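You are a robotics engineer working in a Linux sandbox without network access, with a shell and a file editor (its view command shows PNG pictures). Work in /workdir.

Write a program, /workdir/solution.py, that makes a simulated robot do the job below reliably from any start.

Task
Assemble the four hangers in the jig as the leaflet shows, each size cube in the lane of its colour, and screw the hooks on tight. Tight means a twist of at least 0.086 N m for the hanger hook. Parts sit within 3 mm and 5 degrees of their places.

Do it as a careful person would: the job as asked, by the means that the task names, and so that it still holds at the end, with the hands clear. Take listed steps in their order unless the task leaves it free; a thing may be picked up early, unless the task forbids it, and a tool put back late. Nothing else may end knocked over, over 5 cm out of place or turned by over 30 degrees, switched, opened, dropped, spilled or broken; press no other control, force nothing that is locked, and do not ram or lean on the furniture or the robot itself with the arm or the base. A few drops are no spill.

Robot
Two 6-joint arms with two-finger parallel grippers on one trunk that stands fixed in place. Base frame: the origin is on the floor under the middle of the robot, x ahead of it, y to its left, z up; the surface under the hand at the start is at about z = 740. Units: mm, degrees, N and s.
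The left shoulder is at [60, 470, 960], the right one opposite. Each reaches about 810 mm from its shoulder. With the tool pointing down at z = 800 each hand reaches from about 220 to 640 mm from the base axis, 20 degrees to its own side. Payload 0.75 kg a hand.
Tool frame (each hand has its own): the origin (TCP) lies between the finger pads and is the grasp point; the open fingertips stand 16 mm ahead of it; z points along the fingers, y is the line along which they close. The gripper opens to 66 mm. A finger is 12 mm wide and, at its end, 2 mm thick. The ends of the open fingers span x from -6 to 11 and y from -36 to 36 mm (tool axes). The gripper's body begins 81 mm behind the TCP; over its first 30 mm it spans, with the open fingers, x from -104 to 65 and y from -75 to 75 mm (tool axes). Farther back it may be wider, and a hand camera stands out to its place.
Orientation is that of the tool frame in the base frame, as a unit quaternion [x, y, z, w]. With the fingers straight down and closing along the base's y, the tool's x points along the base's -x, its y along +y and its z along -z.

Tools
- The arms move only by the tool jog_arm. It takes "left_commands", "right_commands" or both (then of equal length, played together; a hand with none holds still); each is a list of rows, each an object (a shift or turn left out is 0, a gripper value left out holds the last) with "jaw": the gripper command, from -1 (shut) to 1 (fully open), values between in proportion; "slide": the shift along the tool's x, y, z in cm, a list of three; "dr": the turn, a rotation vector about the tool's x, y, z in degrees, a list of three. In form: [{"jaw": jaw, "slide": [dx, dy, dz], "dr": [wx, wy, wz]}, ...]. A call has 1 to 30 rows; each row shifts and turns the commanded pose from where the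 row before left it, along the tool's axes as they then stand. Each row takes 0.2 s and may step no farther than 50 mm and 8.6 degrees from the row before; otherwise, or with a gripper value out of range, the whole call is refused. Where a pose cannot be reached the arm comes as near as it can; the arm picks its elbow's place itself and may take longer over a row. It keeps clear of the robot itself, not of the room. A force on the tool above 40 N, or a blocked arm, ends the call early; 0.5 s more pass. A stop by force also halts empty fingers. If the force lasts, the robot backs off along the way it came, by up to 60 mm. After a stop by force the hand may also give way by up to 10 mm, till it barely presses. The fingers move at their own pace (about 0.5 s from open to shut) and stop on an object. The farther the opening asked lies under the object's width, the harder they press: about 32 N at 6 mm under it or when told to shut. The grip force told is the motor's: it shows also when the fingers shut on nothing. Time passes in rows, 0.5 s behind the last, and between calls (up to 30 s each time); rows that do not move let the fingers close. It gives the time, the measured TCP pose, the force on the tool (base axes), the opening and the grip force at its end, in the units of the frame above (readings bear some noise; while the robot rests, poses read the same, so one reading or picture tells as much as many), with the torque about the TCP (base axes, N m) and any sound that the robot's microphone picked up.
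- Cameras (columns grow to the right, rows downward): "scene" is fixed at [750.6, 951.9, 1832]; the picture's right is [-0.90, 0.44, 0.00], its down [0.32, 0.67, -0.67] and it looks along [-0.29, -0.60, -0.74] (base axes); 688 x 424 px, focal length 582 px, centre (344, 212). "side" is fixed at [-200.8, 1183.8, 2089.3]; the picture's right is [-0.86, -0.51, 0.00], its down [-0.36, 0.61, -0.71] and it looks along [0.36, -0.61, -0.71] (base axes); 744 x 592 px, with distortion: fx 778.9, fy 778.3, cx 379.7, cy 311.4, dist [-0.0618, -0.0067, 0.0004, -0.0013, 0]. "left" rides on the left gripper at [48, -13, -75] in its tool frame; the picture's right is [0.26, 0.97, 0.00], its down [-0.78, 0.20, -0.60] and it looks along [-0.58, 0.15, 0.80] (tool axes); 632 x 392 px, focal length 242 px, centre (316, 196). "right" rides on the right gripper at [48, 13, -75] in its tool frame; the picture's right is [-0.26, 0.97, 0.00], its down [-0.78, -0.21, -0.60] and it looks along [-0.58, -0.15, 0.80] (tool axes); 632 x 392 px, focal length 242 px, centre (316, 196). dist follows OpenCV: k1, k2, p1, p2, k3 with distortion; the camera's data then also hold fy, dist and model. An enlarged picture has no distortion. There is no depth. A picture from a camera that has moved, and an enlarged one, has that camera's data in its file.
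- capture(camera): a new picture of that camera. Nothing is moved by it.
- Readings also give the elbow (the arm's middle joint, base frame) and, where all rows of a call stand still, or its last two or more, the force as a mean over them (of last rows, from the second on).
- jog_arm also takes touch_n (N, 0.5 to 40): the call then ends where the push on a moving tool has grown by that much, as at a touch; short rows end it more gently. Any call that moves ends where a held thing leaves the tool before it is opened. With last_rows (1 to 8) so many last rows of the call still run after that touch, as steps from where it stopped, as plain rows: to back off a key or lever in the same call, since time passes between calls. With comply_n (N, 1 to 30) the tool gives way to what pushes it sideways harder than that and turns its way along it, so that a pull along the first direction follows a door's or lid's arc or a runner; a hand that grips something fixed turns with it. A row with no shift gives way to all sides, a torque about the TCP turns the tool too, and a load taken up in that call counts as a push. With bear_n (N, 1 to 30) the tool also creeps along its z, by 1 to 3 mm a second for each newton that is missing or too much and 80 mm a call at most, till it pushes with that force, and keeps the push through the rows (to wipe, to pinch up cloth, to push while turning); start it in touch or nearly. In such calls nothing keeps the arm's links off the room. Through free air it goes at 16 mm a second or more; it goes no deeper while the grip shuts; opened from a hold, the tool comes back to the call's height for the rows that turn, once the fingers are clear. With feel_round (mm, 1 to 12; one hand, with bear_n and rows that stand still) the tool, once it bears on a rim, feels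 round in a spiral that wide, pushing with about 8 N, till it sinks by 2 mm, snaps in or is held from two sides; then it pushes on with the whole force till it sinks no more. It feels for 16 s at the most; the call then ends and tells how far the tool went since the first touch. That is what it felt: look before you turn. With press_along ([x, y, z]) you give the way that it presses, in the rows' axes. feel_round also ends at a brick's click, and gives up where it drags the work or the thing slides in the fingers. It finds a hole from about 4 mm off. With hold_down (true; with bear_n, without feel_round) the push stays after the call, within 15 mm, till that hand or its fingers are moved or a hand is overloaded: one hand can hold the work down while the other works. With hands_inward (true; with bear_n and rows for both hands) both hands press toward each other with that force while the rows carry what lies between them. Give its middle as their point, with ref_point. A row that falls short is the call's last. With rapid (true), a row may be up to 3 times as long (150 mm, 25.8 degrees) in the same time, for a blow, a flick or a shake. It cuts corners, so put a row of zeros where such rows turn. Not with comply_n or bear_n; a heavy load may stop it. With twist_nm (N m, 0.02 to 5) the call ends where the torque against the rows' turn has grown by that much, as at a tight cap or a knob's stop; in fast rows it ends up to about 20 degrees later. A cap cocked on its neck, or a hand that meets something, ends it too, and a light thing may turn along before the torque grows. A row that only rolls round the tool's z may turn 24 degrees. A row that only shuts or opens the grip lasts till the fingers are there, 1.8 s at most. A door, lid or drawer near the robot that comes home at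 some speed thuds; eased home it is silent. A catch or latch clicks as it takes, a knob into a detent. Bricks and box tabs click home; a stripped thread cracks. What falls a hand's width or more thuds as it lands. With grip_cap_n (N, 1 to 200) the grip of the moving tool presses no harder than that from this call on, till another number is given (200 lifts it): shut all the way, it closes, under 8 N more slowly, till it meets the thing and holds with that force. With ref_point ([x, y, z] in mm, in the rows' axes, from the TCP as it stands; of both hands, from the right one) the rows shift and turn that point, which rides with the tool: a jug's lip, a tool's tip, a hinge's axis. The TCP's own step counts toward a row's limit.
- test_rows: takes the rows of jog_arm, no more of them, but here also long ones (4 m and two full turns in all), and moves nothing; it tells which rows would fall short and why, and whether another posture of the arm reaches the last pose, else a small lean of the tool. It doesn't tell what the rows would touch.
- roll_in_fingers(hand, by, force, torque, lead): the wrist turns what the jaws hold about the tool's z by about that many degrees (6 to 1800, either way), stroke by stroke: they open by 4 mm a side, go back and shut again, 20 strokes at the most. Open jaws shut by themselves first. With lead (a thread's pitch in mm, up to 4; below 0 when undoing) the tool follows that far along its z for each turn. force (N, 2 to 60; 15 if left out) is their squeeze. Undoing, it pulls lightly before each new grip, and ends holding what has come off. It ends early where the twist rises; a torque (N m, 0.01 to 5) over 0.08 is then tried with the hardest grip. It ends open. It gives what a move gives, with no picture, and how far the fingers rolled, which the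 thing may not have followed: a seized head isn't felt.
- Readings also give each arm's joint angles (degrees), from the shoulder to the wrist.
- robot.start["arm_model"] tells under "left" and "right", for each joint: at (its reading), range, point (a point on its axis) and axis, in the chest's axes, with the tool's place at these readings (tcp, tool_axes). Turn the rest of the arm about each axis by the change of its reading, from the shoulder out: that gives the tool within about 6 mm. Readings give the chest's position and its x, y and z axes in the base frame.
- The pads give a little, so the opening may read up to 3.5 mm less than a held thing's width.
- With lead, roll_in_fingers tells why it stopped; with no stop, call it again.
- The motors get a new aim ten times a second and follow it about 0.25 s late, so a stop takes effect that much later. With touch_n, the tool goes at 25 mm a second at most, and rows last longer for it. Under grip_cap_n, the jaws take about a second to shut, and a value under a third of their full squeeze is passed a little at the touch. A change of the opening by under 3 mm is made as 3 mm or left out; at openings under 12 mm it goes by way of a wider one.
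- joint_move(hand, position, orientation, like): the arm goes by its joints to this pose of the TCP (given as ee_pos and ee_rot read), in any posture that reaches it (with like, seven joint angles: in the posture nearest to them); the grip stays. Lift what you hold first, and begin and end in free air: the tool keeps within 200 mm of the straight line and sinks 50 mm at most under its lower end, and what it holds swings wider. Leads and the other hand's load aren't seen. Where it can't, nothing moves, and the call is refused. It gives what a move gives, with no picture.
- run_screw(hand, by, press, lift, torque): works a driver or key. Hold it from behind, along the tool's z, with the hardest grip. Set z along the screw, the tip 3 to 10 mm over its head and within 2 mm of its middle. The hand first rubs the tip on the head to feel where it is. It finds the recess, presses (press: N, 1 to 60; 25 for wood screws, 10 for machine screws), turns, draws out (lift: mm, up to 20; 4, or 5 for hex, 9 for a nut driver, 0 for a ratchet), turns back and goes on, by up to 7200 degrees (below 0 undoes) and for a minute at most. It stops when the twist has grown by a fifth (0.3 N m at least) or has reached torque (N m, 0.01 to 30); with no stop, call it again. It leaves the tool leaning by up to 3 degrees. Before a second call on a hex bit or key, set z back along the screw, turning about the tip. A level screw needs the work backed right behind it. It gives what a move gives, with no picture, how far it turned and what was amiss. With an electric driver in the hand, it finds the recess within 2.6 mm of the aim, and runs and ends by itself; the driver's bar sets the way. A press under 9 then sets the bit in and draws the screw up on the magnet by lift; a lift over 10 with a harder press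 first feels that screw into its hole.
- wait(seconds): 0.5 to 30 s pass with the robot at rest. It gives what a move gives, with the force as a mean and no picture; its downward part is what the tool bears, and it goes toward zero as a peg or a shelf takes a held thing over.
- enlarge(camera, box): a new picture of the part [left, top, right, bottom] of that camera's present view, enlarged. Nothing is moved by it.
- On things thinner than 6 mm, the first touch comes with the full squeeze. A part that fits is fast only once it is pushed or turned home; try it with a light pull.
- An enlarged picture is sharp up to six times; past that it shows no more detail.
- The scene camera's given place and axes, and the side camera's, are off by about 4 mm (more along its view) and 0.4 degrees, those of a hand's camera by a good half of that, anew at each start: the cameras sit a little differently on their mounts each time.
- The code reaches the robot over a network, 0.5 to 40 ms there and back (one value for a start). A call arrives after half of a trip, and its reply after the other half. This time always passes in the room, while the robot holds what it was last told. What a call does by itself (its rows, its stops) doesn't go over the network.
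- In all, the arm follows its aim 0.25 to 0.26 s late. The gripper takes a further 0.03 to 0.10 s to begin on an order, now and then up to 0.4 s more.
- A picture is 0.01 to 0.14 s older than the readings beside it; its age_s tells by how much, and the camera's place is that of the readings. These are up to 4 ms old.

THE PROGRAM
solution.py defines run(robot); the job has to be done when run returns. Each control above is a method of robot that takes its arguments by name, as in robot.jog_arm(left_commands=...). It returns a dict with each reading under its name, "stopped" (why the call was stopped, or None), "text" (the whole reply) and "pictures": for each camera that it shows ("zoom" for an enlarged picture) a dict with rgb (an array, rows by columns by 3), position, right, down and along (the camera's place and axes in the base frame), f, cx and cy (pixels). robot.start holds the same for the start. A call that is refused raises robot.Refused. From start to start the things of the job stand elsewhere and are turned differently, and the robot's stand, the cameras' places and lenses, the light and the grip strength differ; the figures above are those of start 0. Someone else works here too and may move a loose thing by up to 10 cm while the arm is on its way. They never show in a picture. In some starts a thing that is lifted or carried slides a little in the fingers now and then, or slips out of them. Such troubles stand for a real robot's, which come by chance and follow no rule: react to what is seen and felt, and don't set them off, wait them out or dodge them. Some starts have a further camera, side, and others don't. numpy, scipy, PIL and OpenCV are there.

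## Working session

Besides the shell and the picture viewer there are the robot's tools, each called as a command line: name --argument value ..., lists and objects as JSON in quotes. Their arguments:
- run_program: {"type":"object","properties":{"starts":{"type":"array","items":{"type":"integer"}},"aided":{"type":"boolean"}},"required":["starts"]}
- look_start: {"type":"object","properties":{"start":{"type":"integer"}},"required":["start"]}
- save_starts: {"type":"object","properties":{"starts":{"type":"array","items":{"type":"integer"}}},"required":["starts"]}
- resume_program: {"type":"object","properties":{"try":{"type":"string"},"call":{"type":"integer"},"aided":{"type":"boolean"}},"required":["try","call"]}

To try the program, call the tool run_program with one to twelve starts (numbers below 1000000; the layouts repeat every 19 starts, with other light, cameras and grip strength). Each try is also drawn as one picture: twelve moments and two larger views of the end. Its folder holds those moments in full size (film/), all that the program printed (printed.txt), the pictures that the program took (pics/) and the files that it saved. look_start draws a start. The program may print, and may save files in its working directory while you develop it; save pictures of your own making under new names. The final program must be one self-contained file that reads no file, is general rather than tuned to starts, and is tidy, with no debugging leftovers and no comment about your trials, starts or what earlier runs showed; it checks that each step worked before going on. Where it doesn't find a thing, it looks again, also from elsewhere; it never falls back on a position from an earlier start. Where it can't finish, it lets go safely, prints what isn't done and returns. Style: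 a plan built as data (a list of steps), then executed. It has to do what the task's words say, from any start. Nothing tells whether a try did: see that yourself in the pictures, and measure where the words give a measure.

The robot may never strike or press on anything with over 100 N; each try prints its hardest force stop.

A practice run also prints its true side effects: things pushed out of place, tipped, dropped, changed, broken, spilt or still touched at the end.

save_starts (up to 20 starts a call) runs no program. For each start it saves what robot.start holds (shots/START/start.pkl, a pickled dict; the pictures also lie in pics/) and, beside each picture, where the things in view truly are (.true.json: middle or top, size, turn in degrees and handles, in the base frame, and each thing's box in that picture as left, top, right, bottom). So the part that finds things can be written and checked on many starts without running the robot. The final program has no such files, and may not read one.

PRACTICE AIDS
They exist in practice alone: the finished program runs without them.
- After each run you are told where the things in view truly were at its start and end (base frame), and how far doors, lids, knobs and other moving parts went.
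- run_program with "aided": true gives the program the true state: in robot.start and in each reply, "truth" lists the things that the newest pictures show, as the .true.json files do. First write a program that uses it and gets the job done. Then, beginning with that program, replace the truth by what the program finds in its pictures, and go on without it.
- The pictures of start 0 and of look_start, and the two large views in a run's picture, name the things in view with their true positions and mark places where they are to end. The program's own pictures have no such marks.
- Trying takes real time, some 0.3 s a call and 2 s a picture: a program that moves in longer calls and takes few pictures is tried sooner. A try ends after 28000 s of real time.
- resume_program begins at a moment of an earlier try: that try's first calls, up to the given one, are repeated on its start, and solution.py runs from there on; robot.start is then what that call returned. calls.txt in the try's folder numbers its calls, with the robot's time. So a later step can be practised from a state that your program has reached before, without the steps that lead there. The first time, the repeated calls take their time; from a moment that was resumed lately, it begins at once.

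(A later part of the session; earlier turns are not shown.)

View /tmp/s.png

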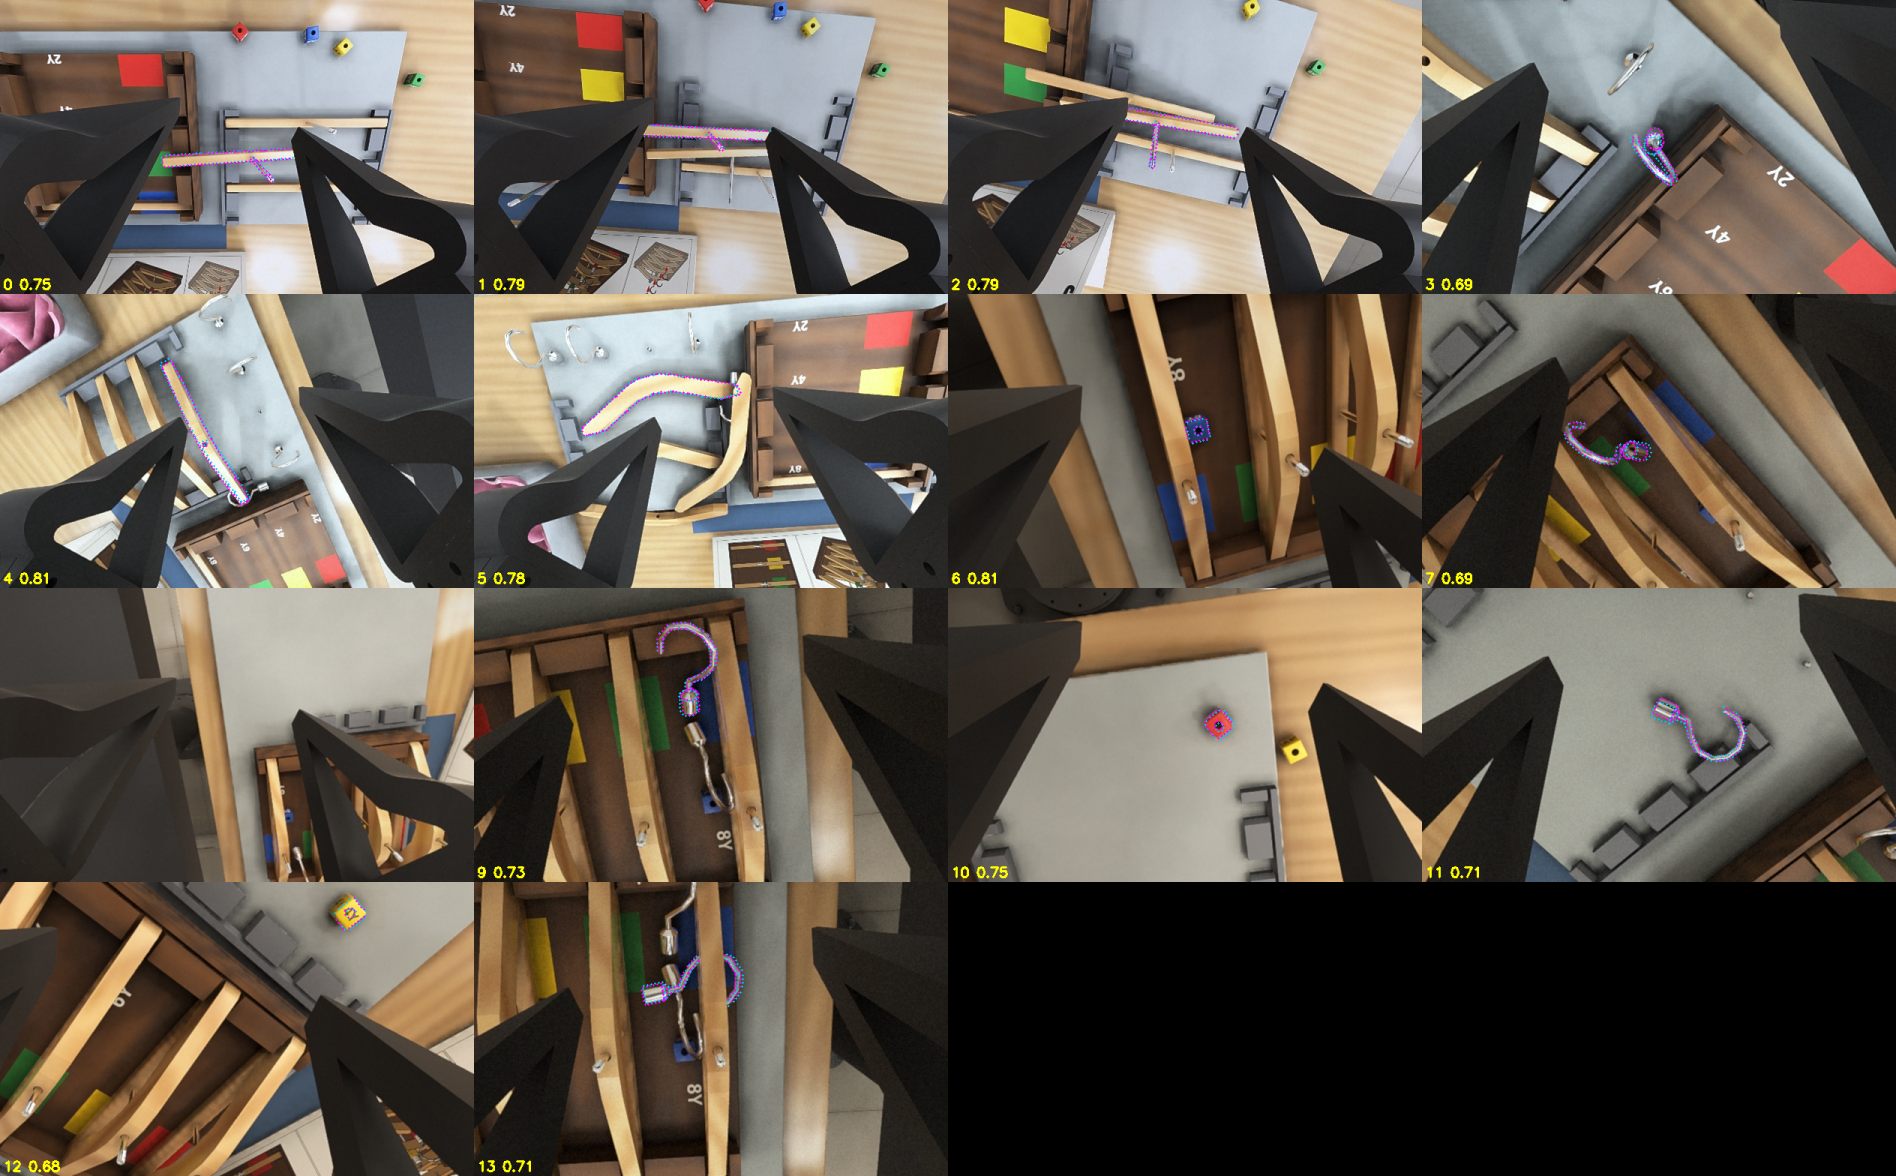

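```bash
cd /workdir && ls && wc src/*.py dev/*.py && cat mk.sh && cat src/10_geom.py src/15_shapes.py src/20_arm.py
```

```text
__pycache__
dev
dump.py
mk.sh
mont.py
old
p.sh
pics
runs
shots
solution.py
src
start0
   141    490   3449 src/10_geom.py
   186   1159   8262 src/15_shapes.py
   216   1285  10854 src/20_arm.py
   233   1523  11836 src/30_sight.py
   161   1218   9156 src/35_find.py
   114    845   7139 src/36_strays.py
    54    281   2321 src/40_calib.py
   146    850   7124 src/50_cell.py
   151   1068   7366 src/60_plan.py
   304   2077  17266 src/65_eyes.py
   325   1929  16129 src/70_hands.py
   108    605   5315 src/80_job.py
    38    109   2206 dev/aid.py
    83    272   5188 dev/aided.py
    71    375   3676 dev/arm1.py
    41    127   2268 dev/base0.py
    19     61    980 dev/cam0.py
    24     64   1051 dev/debug.py
    32     88   1787 dev/drops.py
    30     82   1376 dev/full.py
    28     73   1233 dev/kin0.py
   117    361   7318 dev/lib.py
    66    220   4330 dev/model.py
    33    120   2208 dev/obs.py
    19     72   1315 dev/plot.py
    79    187   4150 dev/pnp0.py
     5     11    224 dev/probe1.py
    11     29    852 dev/probe10.py
    74    222   5327 dev/probe2.py
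    39     96   3000 dev/probe3.py
    22     59   1356 dev/probe4.py
    17     53   1123 dev/probe5.py
    31     50   1709 dev/probe6.py
     9     19    768 dev/probe7.py
     4      8    163 dev/probe8.py
    15     32    689 dev/probe9.py
    17     88    857 dev/stats.py
  3063  16208 161371 total
#!/bin/bash
# mk.sh probe [checkpoint-file] [last step]
cd /workdir; (cat src/*.py dev/debug.py dev/aid.py; echo "RESUME='${2:+/workdir/runs/$2}';STOP='$3'"; cat dev/$1.py) > solution.py; python3 -m py_compile solution.py
import math
from dataclasses import dataclass
from functools import lru_cache
from itertools import islice, product

import cv2
import numpy as np
from scipy.optimize import least_squares
from scipy.spatial.transform import Rotation

RAD = math.pi / 180
UP = np.array([0.0, 0.0, 1.0])


class Trouble(Exception):
    """A step did not work out; it may be tried again."""


# ---------------------------------------------------------------- geometry

def rot_x(a):
    c, s = math.cos(a), math.sin(a)
    return np.array([[1, 0, 0], [0, c, -s], [0, s, c]])


def rot_y(a):
    c, s = math.cos(a), math.sin(a)
    return np.array([[c, 0, s], [0, 1, 0], [-s, 0, c]])


def rot_z(a):
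    c, s = math.cos(a), math.sin(a)
    return np.array([[c, -s, 0], [s, c, 0], [0, 0, 1]])


def rot_of(vector):
    return cv2.Rodrigues(np.asarray(vector, float))[0]


def rotvec(R):
    return Rotation.from_matrix(R).as_rotvec()


def pose(R=None, p=(0, 0, 0)):
    T = np.eye(4)
    if R is not None:
        T[:3, :3] = R
    T[:3, 3] = p
    return T


def flat_pose(p, yaw):
    return pose(rot_z(yaw), p)


def inv(T):
    return pose(T[:3, :3].T, -T[:3, :3].T @ T[:3, 3])


def apply(T, points):
    return np.asarray(points, float) @ T[:3, :3].T + T[:3, 3]


def shifted(T, d):
    """T moved by d, in the axes of the frame that T is given in."""
    return pose(T[:3, :3], T[:3, 3] + d)


def raised(T, dz):
    return shifted(T, dz * UP)


def nudged(T, x):
    """T moved by x[:3] and turned by x[3:] about its own origin, in its own axes."""
    return T @ pose(rot_of(x[3:6]), x[:3])


def turned_about(T, point, angle):
    """T turned about the vertical through the point."""
    R = rot_z(angle)
    return pose(R, point - R @ point) @ T


def between(A, B, s):
    turn = rotvec(A[:3, :3].T @ B[:3, :3])
    return pose(A[:3, :3] @ rot_of(s * turn), (1 - s) * A[:3, 3] + s * B[:3, 3])


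def gap(A, B):
    """Distance and angle between two poses."""
    return np.linalg.norm(A[:3, 3] - B[:3, 3]), np.linalg.norm(rotvec(A[:3, :3].T @ B[:3, :3]))


def yaw_of(T):
    return math.atan2(T[1, 0], T[0, 0])


def wrap(a, period=2 * math.pi):
    return (a + period / 2) % period - period / 2


def unit(v):
    return v / (np.linalg.norm(v, axis=-1, keepdims=True) + 1e-12)


def swing(a, b):
    """The least rotation that takes direction a to direction b."""
    return rot_of(unit(np.cross(a, b)) * math.acos(np.clip(unit(a) @ unit(b), -1, 1)))


def ramp(value, low, high):
    return np.clip((value - low) / (high - low), 0, 1)


def spins(count):
    return [pose(rot_z(2 * math.pi * k / count)) for k in range(count)]


def degrees(first, last, step):
    return np.arange(first, last + 0.1, step) * RAD


def hand_axes(heading, tilt, roll=0.0):
    """Fingers down, then tilted to point towards the heading. The camera is on the low side."""
    return rot_z(heading) @ rot_y(math.pi - tilt) @ rot_z(roll)


def slopes(function, x):
    here = function(x)
    return np.array([function(x + d) - here for d in np.eye(len(x)) * 1e-6]).T / 1e-6


def camera_pose(picture):
    axes = np.array([picture['right'], picture['down'], picture['along']]).T
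    return pose(Rotation.from_matrix(axes).as_matrix(), picture['position'])


def eased(steps):
    """Shares of a way, for a move of about that many full steps that starts and ends gently."""
    count = 1 + int(1.5 * steps)
    return (1 - np.cos(np.arange(1, count + 1) * math.pi / count)) / 2


# ---------------------------------------------------------------- shapes

COLOURS = ('red', 'yellow', 'green', 'blue')
LANES = dict(zip(COLOURS, (-105.0, -35.0, 35.0, 105.0)))    # across the jig; its y runs along the lanes
SIZES = dict(zip(COLOURS, ('2Y', '4Y', '6Y', '8Y')))
LABELS = np.array([[-119.85, -58.75, 0], [-49.75, -59.0, 0], [20.4, -58.25, 0], [90.5, -58.15, 0]])
TABLE_Z, TRAY_Z, FLOOR_Z = 740.0, 752.0, 766.2
BLOCK_TOP = 24.0        # this and the next heights are above the jig's floor
BAR_TOP, YOKE_TOP, CUBE_TOP, STUD_TOP = 12.0, 70.0, 86.0, 94.0
LOOP_TOP, THREAD, PITCH = 73.0, 4.5, 0.8        # of a hook: the middle of its topmost wire, how far it screws down


@dataclass
class Piece:
    """A convex piece of a thing: the hull of its corners, padded by a radius."""
    corners: np.ndarray
    radius: float = 0.0
    paint: str = ''

    def moved(self, T):
        return Piece(apply(T, self.corners), self.radius, self.paint)


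def box(x, y, z, radius=0.0, paint=''):
    corners = np.array([[a, b, c] for a in x for b in y for c in z], float)
    return Piece(corners - radius * np.sign(corners - corners.mean(0)), radius, paint)


def rod(a, b, radius, paint='chrome'):
    return Piece(np.array([a, b], float), radius, paint)


def ring(radius, z, sides=24):
    a = np.arange(sides) * 2 * math.pi / sides
    return np.c_[radius * np.cos(a), radius * np.sin(a), np.full(sides, z)]


YOKE = np.array([[0, 34, 58], [13, 32.3, 58], [30, 30, 54], [52, 20.2, 44.2], [75, 10, 34], [97.5, 0, 24],
                 [121, 0, 13.5], [125, 0, 9]])      # along it, underside, top
HOOK_WIRE = [(0, 0, 18), (0, 0, 27.4)] + [(20.4 * math.cos(a), 0, 52.3 + 20.4 * math.sin(a))
                                          for a in (35.3 * np.arange(8) - 56) * RAD]


def yoke_pieces():
    return [Piece(np.array([[x, side * s[0], z] for x in (-7, 7) for s in pair for z in s[1:]]), 0, 'wood')
            for side in (-1, 1) for pair in zip(YOKE, YOKE[1:])] + [Piece(ring(3.2, 58), 0, 'hole')]


def cube_pieces(colour=''):
    return [box((-8, 8), (-8, 8), (-8, 8), 1.45, colour), Piece(ring(3.2, 8), 0, 'hole'), Piece(ring(3.2, -8)[::-1], 0, 'hole')]


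def hook_pieces():
    return ([Piece(np.r_[ring(6.5, 0), ring(6.5, 14.8)], 0, 'chrome'), Piece(np.r_[ring(6.5, 14.8), ring(3, 18)], 0, 'cone')]
            + [rod(a, b, 1.83) for a, b in zip(HOOK_WIRE, HOOK_WIRE[1:])])


def bench_pieces():
    """The table, the tray with its racks, the leaflet and the bin, from the middle of the bars' rack."""
    racks = [box((-102, 102), (y + 103 * side, y + 135 * side), (TRAY_Z, TRAY_Z + 14))
             for y in (0, -606) for side in (-1, 1)]
    leaflet = [box((x, 330), (-590, -125), (TABLE_Z, z)) for x, z in ((104, 754), (120, 790), (140, 850), (180, 920), (230, 1010))]
    return [box((-212, 103), (-744, 138), (TABLE_Z - 20, TRAY_Z)), box((-258, 700), (-950, 600), (0, TABLE_Z)),
            box((-10, 400), (-950, -768), (TABLE_Z, 812)), box((-258, 700), (-1000, -945), (0, 1500))] + racks + leaflet


def jig_pieces():
    gaps = [-124.5] + [x + d for x in LANES.values() for d in (-7.5, 7.5)] + [124.5]
    ends = [box(x, y, (0, BLOCK_TOP)) for side in (-1, 1)
            for x, y in [((-124.5, 124.5), (127 * side, 134 * side))]
            + [(pair, (104 * side, 126 * side)) for pair in zip(gaps[::2], gaps[1::2])]]
    return [box((-128, 128), (-135, 135), (TRAY_Z - FLOOR_Z, 0))] + ends


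# A part's origin is on its axis, at its foot; a cube's is in its middle.
SHAPES = {
    'bar': [box((-7, 7), (y - 29, y + 29), (0, BAR_TOP), 2.2, 'wood') for y in np.linspace(-96, 96, 5)]
           + [rod((0, 0, BAR_TOP), (0, 0, STUD_TOP - 10), 2.5),
              Piece(np.r_[ring(2.5, STUD_TOP - 10), ring(2.5, STUD_TOP)], 0, 'thread')],
    'yoke': yoke_pieces(),
    'cube': cube_pieces(),
    'hook': hook_pieces(),
    'jig': jig_pieces(),
    'bench': bench_pieces(),
}
PATCHES = [box((x - 21, x + 21), (30, 90), (0,), 0, colour) for colour, x in LANES.items()]


def grid(x, y, z, spacing):
    axes = [np.linspace(*span, 2 + int((span[1] - span[0]) / spacing)) for span in (x, y, z)]
    points = np.stack(np.meshgrid(*axes), -1).reshape(-1, 3)
    return points[((points == points.min(0)) | (points == points.max(0))).any(1)]


def finger_section(back):
    """A finger's extent along the tool's x, and outward from the pad's tip, that far behind its end."""
    return (max(-3 - 0.35 * back, -28), min(7.5 + 0.28 * back, 28)), (0.1 * back, min(2 + 0.42 * back, 27))


def finger_pieces(opening):
    backs = (0, 2, 4, 7, 10, 14, 19, 25, 32, 40, 50, 62, 75)
    slices = [(finger_section(b)[0], (0.1 * a, finger_section(b)[1][1]), (16 - b, 16 - a)) for a, b in zip(backs, backs[1:])]
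    return [box(x, side * (opening / 2 + np.array(y)), z) for side in (-1, 1)
            for x, y, z in slices + [((-28, 24), (7, 48), (-80, -50))]]


@lru_cache(None)
def hand_points(opening):
    """Points on the fingers and on the body of a hand, in the tool frame."""
    fingers = [(x, side * (opening / 2 + y), 16 - back) for side in (-1, 1)
               for back in (0, 4, 9, 15, 22, 30, 40, 52, 64, 76, 88)
               for x in np.linspace(*finger_section(back)[0], 3 + back // 12) for y in finger_section(back)[1]]
    return np.r_[fingers, HAND_BODY]


HAND_BOXES = [((-24, 26), (-78, 78), (-114, -79)), ((28, 67), (-25, 25), (-96, -72)),
              ((-106, -40), (-24, 24), (-135, -79)), ((-38, 38), (-34, 34), (-235, -130))]
HAND_BODY = np.concatenate([grid(*spans, spacing) for spans, spacing in zip(HAND_BOXES, (17, 14, 24, 26))])


@lru_cache(None)
def part_points(kind):
    """Points on a part, in its own frame."""
    points = []
    for piece in SHAPES[kind]:
        low, high = piece.corners.min(0) - piece.radius, piece.corners.max(0) + piece.radius
        points.append(piece.corners if kind in ('yoke', 'hook') else grid(*zip(low, high), 16))
    return np.unique(np.concatenate(points), axis=0)


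@dataclass(eq=False)
class Thing:
    kind: str
    pose: np.ndarray
    colour: str = ''
    pieces: list = None

    def __post_init__(self):
        self.pieces = self.pieces or (cube_pieces(self.colour) if self.colour else SHAPES[self.kind])

    @property
    def place(self):
        return self.pose[:3, 3]


def fixture(T, *pieces):
    return Thing('fixture', T, pieces=list(pieces))


class Obstacles:
    """The boxes round the pieces of some things."""

    def __init__(self, things):
        found = [(thing.pose, piece.corners.min(0) - piece.radius, piece.corners.max(0) + piece.radius)
                 for thing in things for piece in thing.pieces]
        self.axes = np.array([T[:3, :3] for T, _, _ in found])
        self.middles = np.array([apply(T, (low + high) / 2) for T, low, high in found])
        self.halves = np.array([(high - low) / 2 for _, low, high in found])

    def local(self, points, chosen=slice(None)):
        return (points[None] - self.middles[chosen, None]) @ self.axes[chosen]

    def distances(self, points, enough=40.0):
        """How far each point is from the nearest box; below zero if it is inside."""
        low, high = points.min(0) - enough, points.max(0) + enough
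        spans = np.einsum('bij,bj->bi', abs(self.axes), self.halves)
        near = ((self.middles + spans > low) & (self.middles - spans < high)).all(1)
        beyond = abs(self.local(points, near)) - self.halves[near, None]
        return (np.linalg.norm(np.maximum(beyond, 0), axis=2) + np.minimum(beyond.max(2), 0)).min(0, initial=enough)

    def clearance(self, points, enough=40.0):
        return self.distances(points, enough).min()

    def passage(self, eye, points):
        """Where the lines from the eye to the points enter and leave each box, as shares of their lengths."""
        start = self.local(eye[None])
        way = self.local(points) - start + 1e-9
        a, b = (-self.halves[:, None] - start) / way, (self.halves[:, None] - start) / way
        return np.minimum(a, b).max(2), np.maximum(a, b).min(2)

    def hide(self, eye, points):
        """Which of the points cannot be seen from the eye."""
        enter, leave = self.passage(eye, points)
        return ((enter < leave) & (leave > 0) & (enter < 1 - 2 / np.linalg.norm(points - eye, axis=1))).any(0)


# ---------------------------------------------------------------- the arms

class Arm:
    """One arm. Joint vectors are readings; poses are true ones, as far as the arm is calibrated."""

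    JOINTS = [0, 1, 3, 4, 5, 6]
    LEAST_KNEE, LEAST_WRIST = 14 * RAD, 5 * RAD
    SPARE = np.array([(3, -3), (3, -1.3), (10, -3), (3, -3), (7, -3), (3, -3)]) * RAD

    def __init__(self, robot, side):
        self.robot, self.side = robot, side
        model = robot.start['arm_model'][side]
        points = np.array(model['point'])[self.JOINTS]
        upper = points[2] - points[1]
        self.sense = model['axis'][0][2]
        self.shoulder = points[1] + np.round(robot.start['chest position'])
        self.upper = np.linalg.norm(upper)
        self.bend = math.atan2((rot_z(self.sense * model['at'][0] * RAD).T @ upper)[0], upper[2]) - model['at'][1] * RAD
        self.fore = np.linalg.norm(points[4] - points[2])
        self.fore_points = np.concatenate([ring(42, z, 8) for z in np.linspace(0, self.fore + 30, 12)])
        self.hand = np.linalg.norm(model['tcp'] - points[4])
        self.range = (np.array(model['range'])[self.JOINTS] + (2, -2)) * RAD
        self.range[1, 1] += 1.8 * RAD
        self.range[2, 0], self.range[4, 0] = self.LEAST_KNEE, self.LEAST_WRIST
        self.limits = self.range + self.SPARE       # plans keep within these
        self.errors = np.zeros(15)      # of the joints' zeros (6), the shoulder's place (3), the camera's mount (6)
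        self.note(robot.start)
        self.whole_view = robot.start['pictures'][side]
        self.mount = inv(self.links(self.q)[2]) @ camera_pose(self.whole_view)
        self.aim = self.q - self.slack(self.q)[0]       # what the motors were last told
        self.wish = self.q.copy()                       # where that was meant to bring the joints
        self.drift = np.zeros(6)
        self.load = None                                # the part in the fingers
        self.slipped = False
        self.grasp = self.hold = np.eye(4)              # its pose in the tool frame: when it was taken, and now

    def links(self, q):
        """Elbow, wrist and tool pose of the ideal arm."""
        base = rot_z(self.sense * q[0])
        elbow = self.shoulder + base @ rot_y(q[1] + self.bend)[:, 2] * self.upper
        fore = base @ rot_y(q[1] + q[2])
        wrist = elbow + fore[:, 2] * self.fore
        R = fore @ rot_z(self.sense * q[3]) @ rot_y(q[4]) @ rot_z(self.sense * q[5])
        return elbow, wrist, pose(R, wrist + R[:, 2] * self.hand)

    def tool(self, q, errors=None):
        errors = self.errors if errors is None else errors
        return shifted(self.links(q + errors[:6])[2], errors[6:9])

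    @property
    def tcp(self):
        return self.tool(self.q)

    @property
    def lens(self):
        """The hand camera's pose in the tool frame."""
        return nudged(self.mount, self.errors[9:])

    def joints(self, T, limits=None):
        """The readings at which the tool truly has this pose, or None if they are beyond the limits."""
        low, high = (self.limits if limits is None else limits).T
        w = T[:3, 3] - T[:3, 2] * self.hand - self.shoulder - self.errors[6:9]
        c = (w @ w - self.upper ** 2 - self.fore ** 2) / (2 * self.upper * self.fore)
        if abs(c) > 1:
            return None
        knee, heading = math.acos(c), math.atan2(w[1], w[0])
        lift = (math.atan2(math.hypot(w[0], w[1]), w[2])
                - math.atan2(self.fore * math.sin(knee), self.upper + self.fore * c))
        M = (rot_z(heading) @ rot_y(lift + knee)).T @ T[:3, :3]
        q = np.array([self.sense * heading, lift - self.bend, knee + self.bend,
                      self.sense * math.atan2(M[1, 2], M[0, 2]), math.acos(min(1.0, M[2, 2])),
                      self.sense * math.atan2(M[2, 1], -M[2, 0])]) - self.errors[:6]
        return q if np.all((q > low) & (q < high)) else None

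    def posture(self, T):
        q = self.joints(T, self.range)
        if q is None:
            raise Trouble(f'the {self.side} arm does not reach')
        return q

    def bearing(self, point):
        return math.atan2(point[1] - self.shoulder[1], point[0] - self.shoulder[0])

    def slack(self, q):
        """How far the joints sag from their aim, and how far friction makes them trail it."""
        lever = math.sin(q[1] + self.bend) + 0.6 * math.sin(q[1] + q[2])
        return (np.array([0, lever, 0.35, 0, 0.1, 0]) * RAD,
                np.array([0.17, 0.25 + 0.52 * lever, 0.38, 0.05, 0.08, 0]) * RAD)

    def note(self, reply):
        """Takes in a reply. The rounded joint angles are sharpened with the tool's and the elbow's readings."""
        read = {key[len(self.side) + 1:]: value for key, value in reply.items() if key.startswith(self.side)}
        rough = np.array(read['joint angles'])[self.JOINTS] * RAD
        axes = Rotation.from_quat(read['ee_rot']).as_matrix()

        def misfit(q):
            elbow, _, T = self.links(q)
            return np.r_[(q - rough) / (0.04 * RAD), (T[:3, 3] - read['ee_pos']) / 0.06,
                         (elbow - read['elbow']) / 0.15, rotvec(axes.T @ T[:3, :3]) / (0.05 * RAD)]

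        self.q = rough - np.linalg.lstsq(slopes(misfit, rough), misfit(rough), rcond=None)[0]
        self.opening = read['finger_gap']
        self.force, self.moment = np.array(read['ft_force']), np.array(read['moment'])

    def rows(self, path):
        """Rows that take the joints along the path, with sag and friction allowed for."""
        rows = []
        for q in path:
            sag, friction = self.slack(q)
            aim = q - sag + friction * np.clip((q - self.wish) / (0.04 * RAD), -1, 1) - self.drift
            length, angle = gap(self.links(self.aim)[2], self.links(aim)[2])
            for step in np.linspace(self.aim, aim, 2 + int(max(length / 45, angle / (8 * RAD))))[1:]:
                move = inv(self.links(self.aim)[2]) @ self.links(step)[2]
                rows.append({'slide': (move[:3, 3] / 10).tolist(), 'dr': (rotvec(move[:3, :3]) / RAD).tolist()})
                self.aim = step
            self.wish = np.array(q)
        return rows

    def play(self, rows, **options):
        for first in range(0, len(rows), 30):
            reply = self.robot.jog_arm(**{self.side + '_commands': rows[first:first + 30]}, **options)
            self.note(reply)
            if reply['stopped']:
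                self.aim, self.wish = self.q - self.slack(self.q)[0], self.q.copy()
                self.slipped = 'left the tool' in reply['stopped']
                raise Trouble(f"the {self.side} arm was stopped: {reply['stopped']}")

    def follow(self, path, learn=0.0, rest=0):
        """Moves along the path. In free air, a share of the miss is learnt for the next move."""
        self.wish = self.q.copy()
        self.play(self.rows(path) + [{}] * rest)
        self.drift += learn * (self.q - self.wish)

    def travel(self, path):
        self.drift[:] = 0
        self.follow(path, rest=2)

    def straight(self, start, goal, step=10.0):
        length, angle = gap(start, goal)
        return [self.posture(between(start, goal, share)) for share in eased(max(length / step, angle / (5 * RAD)))]

    def glide(self, goal, step=10.0, learn=0.0, rest=0):
        self.follow(self.straight(self.tcp, goal, step), learn, rest)

    def settle(self, goal, within=0.6, point=(0, 0, 0)):
        """Homes in on the goal, in free air, till a point of the tool frame is that near its place sideways."""
        for _ in range(4):
            self.glide(goal, learn=0.3)
            miss = apply(self.tcp, point) - apply(goal, point)
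            if np.linalg.norm(miss[:2]) < within and abs(miss[2]) < 2 * within:
                break

    def spin(self, angles, **options):
        """Rolls the last joint alone, by one angle a row. Tells whether it got there without a stop."""
        reply = self.robot.jog_arm(**{self.side + '_commands': [{'dr': [0, 0, a / RAD]} for a in angles]}, **options)
        self.note(reply)
        self.aim[5] += self.sense * sum(angles)
        if reply['stopped']:
            self.aim = self.q - self.slack(self.q)[0]
        return not reply['stopped']

    @property
    def twist(self):
        """The torque against a roll that does up a screw."""
        return -self.moment @ self.tcp[:3, 2]

    def jaws(self, opening, **options):
        self.play([{'jaw': float(np.clip(opening / 33 - 1, -1, 1))}], **options)

    def lifted(self, q, rise):
        """The joints for a hand that much higher, drawn in as far as the reach demands."""
        T = raised(self.tool(q), rise)
        inward = -rot_z(self.bearing(T[:3, 3] - T[:3, 2] * self.hand))[:, 0]
        options = (self.joints(shifted(T, back * inward)) for back in range(0, 200, 10))
        return next((option for option in options if option is not None), None)

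    def strain(self, q):
        """How awkward a posture is: zero in mid range, growing towards the limits and the stretched arm."""
        room = np.minimum(q - self.limits[:, 0], self.limits[:, 1] - q) / RAD
        return float((np.maximum(1 - room / [10, 12, 24, 50, 20, 25], 0) ** 2).sum())

    def points(self, T, opening=None):
        """Points on the hand at pose T: as it is, with what it holds; or else empty and that far open."""
        points = hand_points(round(self.opening if opening is None else opening))
        if opening is None and self.load:
            points = np.r_[points, apply(self.hold, part_points(self.load.kind))]
        return apply(T, points)

    def forearm(self, q):
        """A frame at the elbow, with its z towards the wrist."""
        elbow, wrist, _ = self.links(q + self.errors[:6])
        return pose(swing(UP, wrist - elbow), elbow + self.errors[6:9])

    def bulk(self, q):
        """Points on the forearm, the hand and what it holds."""
        return np.r_[apply(self.forearm(q), self.fore_points), self.points(self.tool(q))]

    def fingers(self, T):
        return fixture(T, *finger_pieces(self.opening + 1.5 * bool(self.load)))

    def body(self):
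        """The forearm and the hand as they stand."""
        return [fixture(self.forearm(self.q), box((-42, 42), (-42, 42), (0, self.fore + 40))), self.fingers(self.tcp),
                fixture(self.tcp, *[box(*spans) for spans in HAND_BOXES])]

    def carried(self):
        return [Thing(self.load.kind, self.tcp @ self.hold)] if self.load else []

    def reset_aim(self):
        """Tells the motors their aim outright, which rows alone cannot. Only in free air."""
        self.aim, self.drift = self.q - self.slack(self.q)[0], np.zeros(6)
        T = self.links(self.aim)[2]
        self.note(self.robot.joint_move(hand=self.side, position=T[:3, 3].tolist(),
                                        orientation=Rotation.from_matrix(T[:3, :3]).as_quat().tolist()))
```

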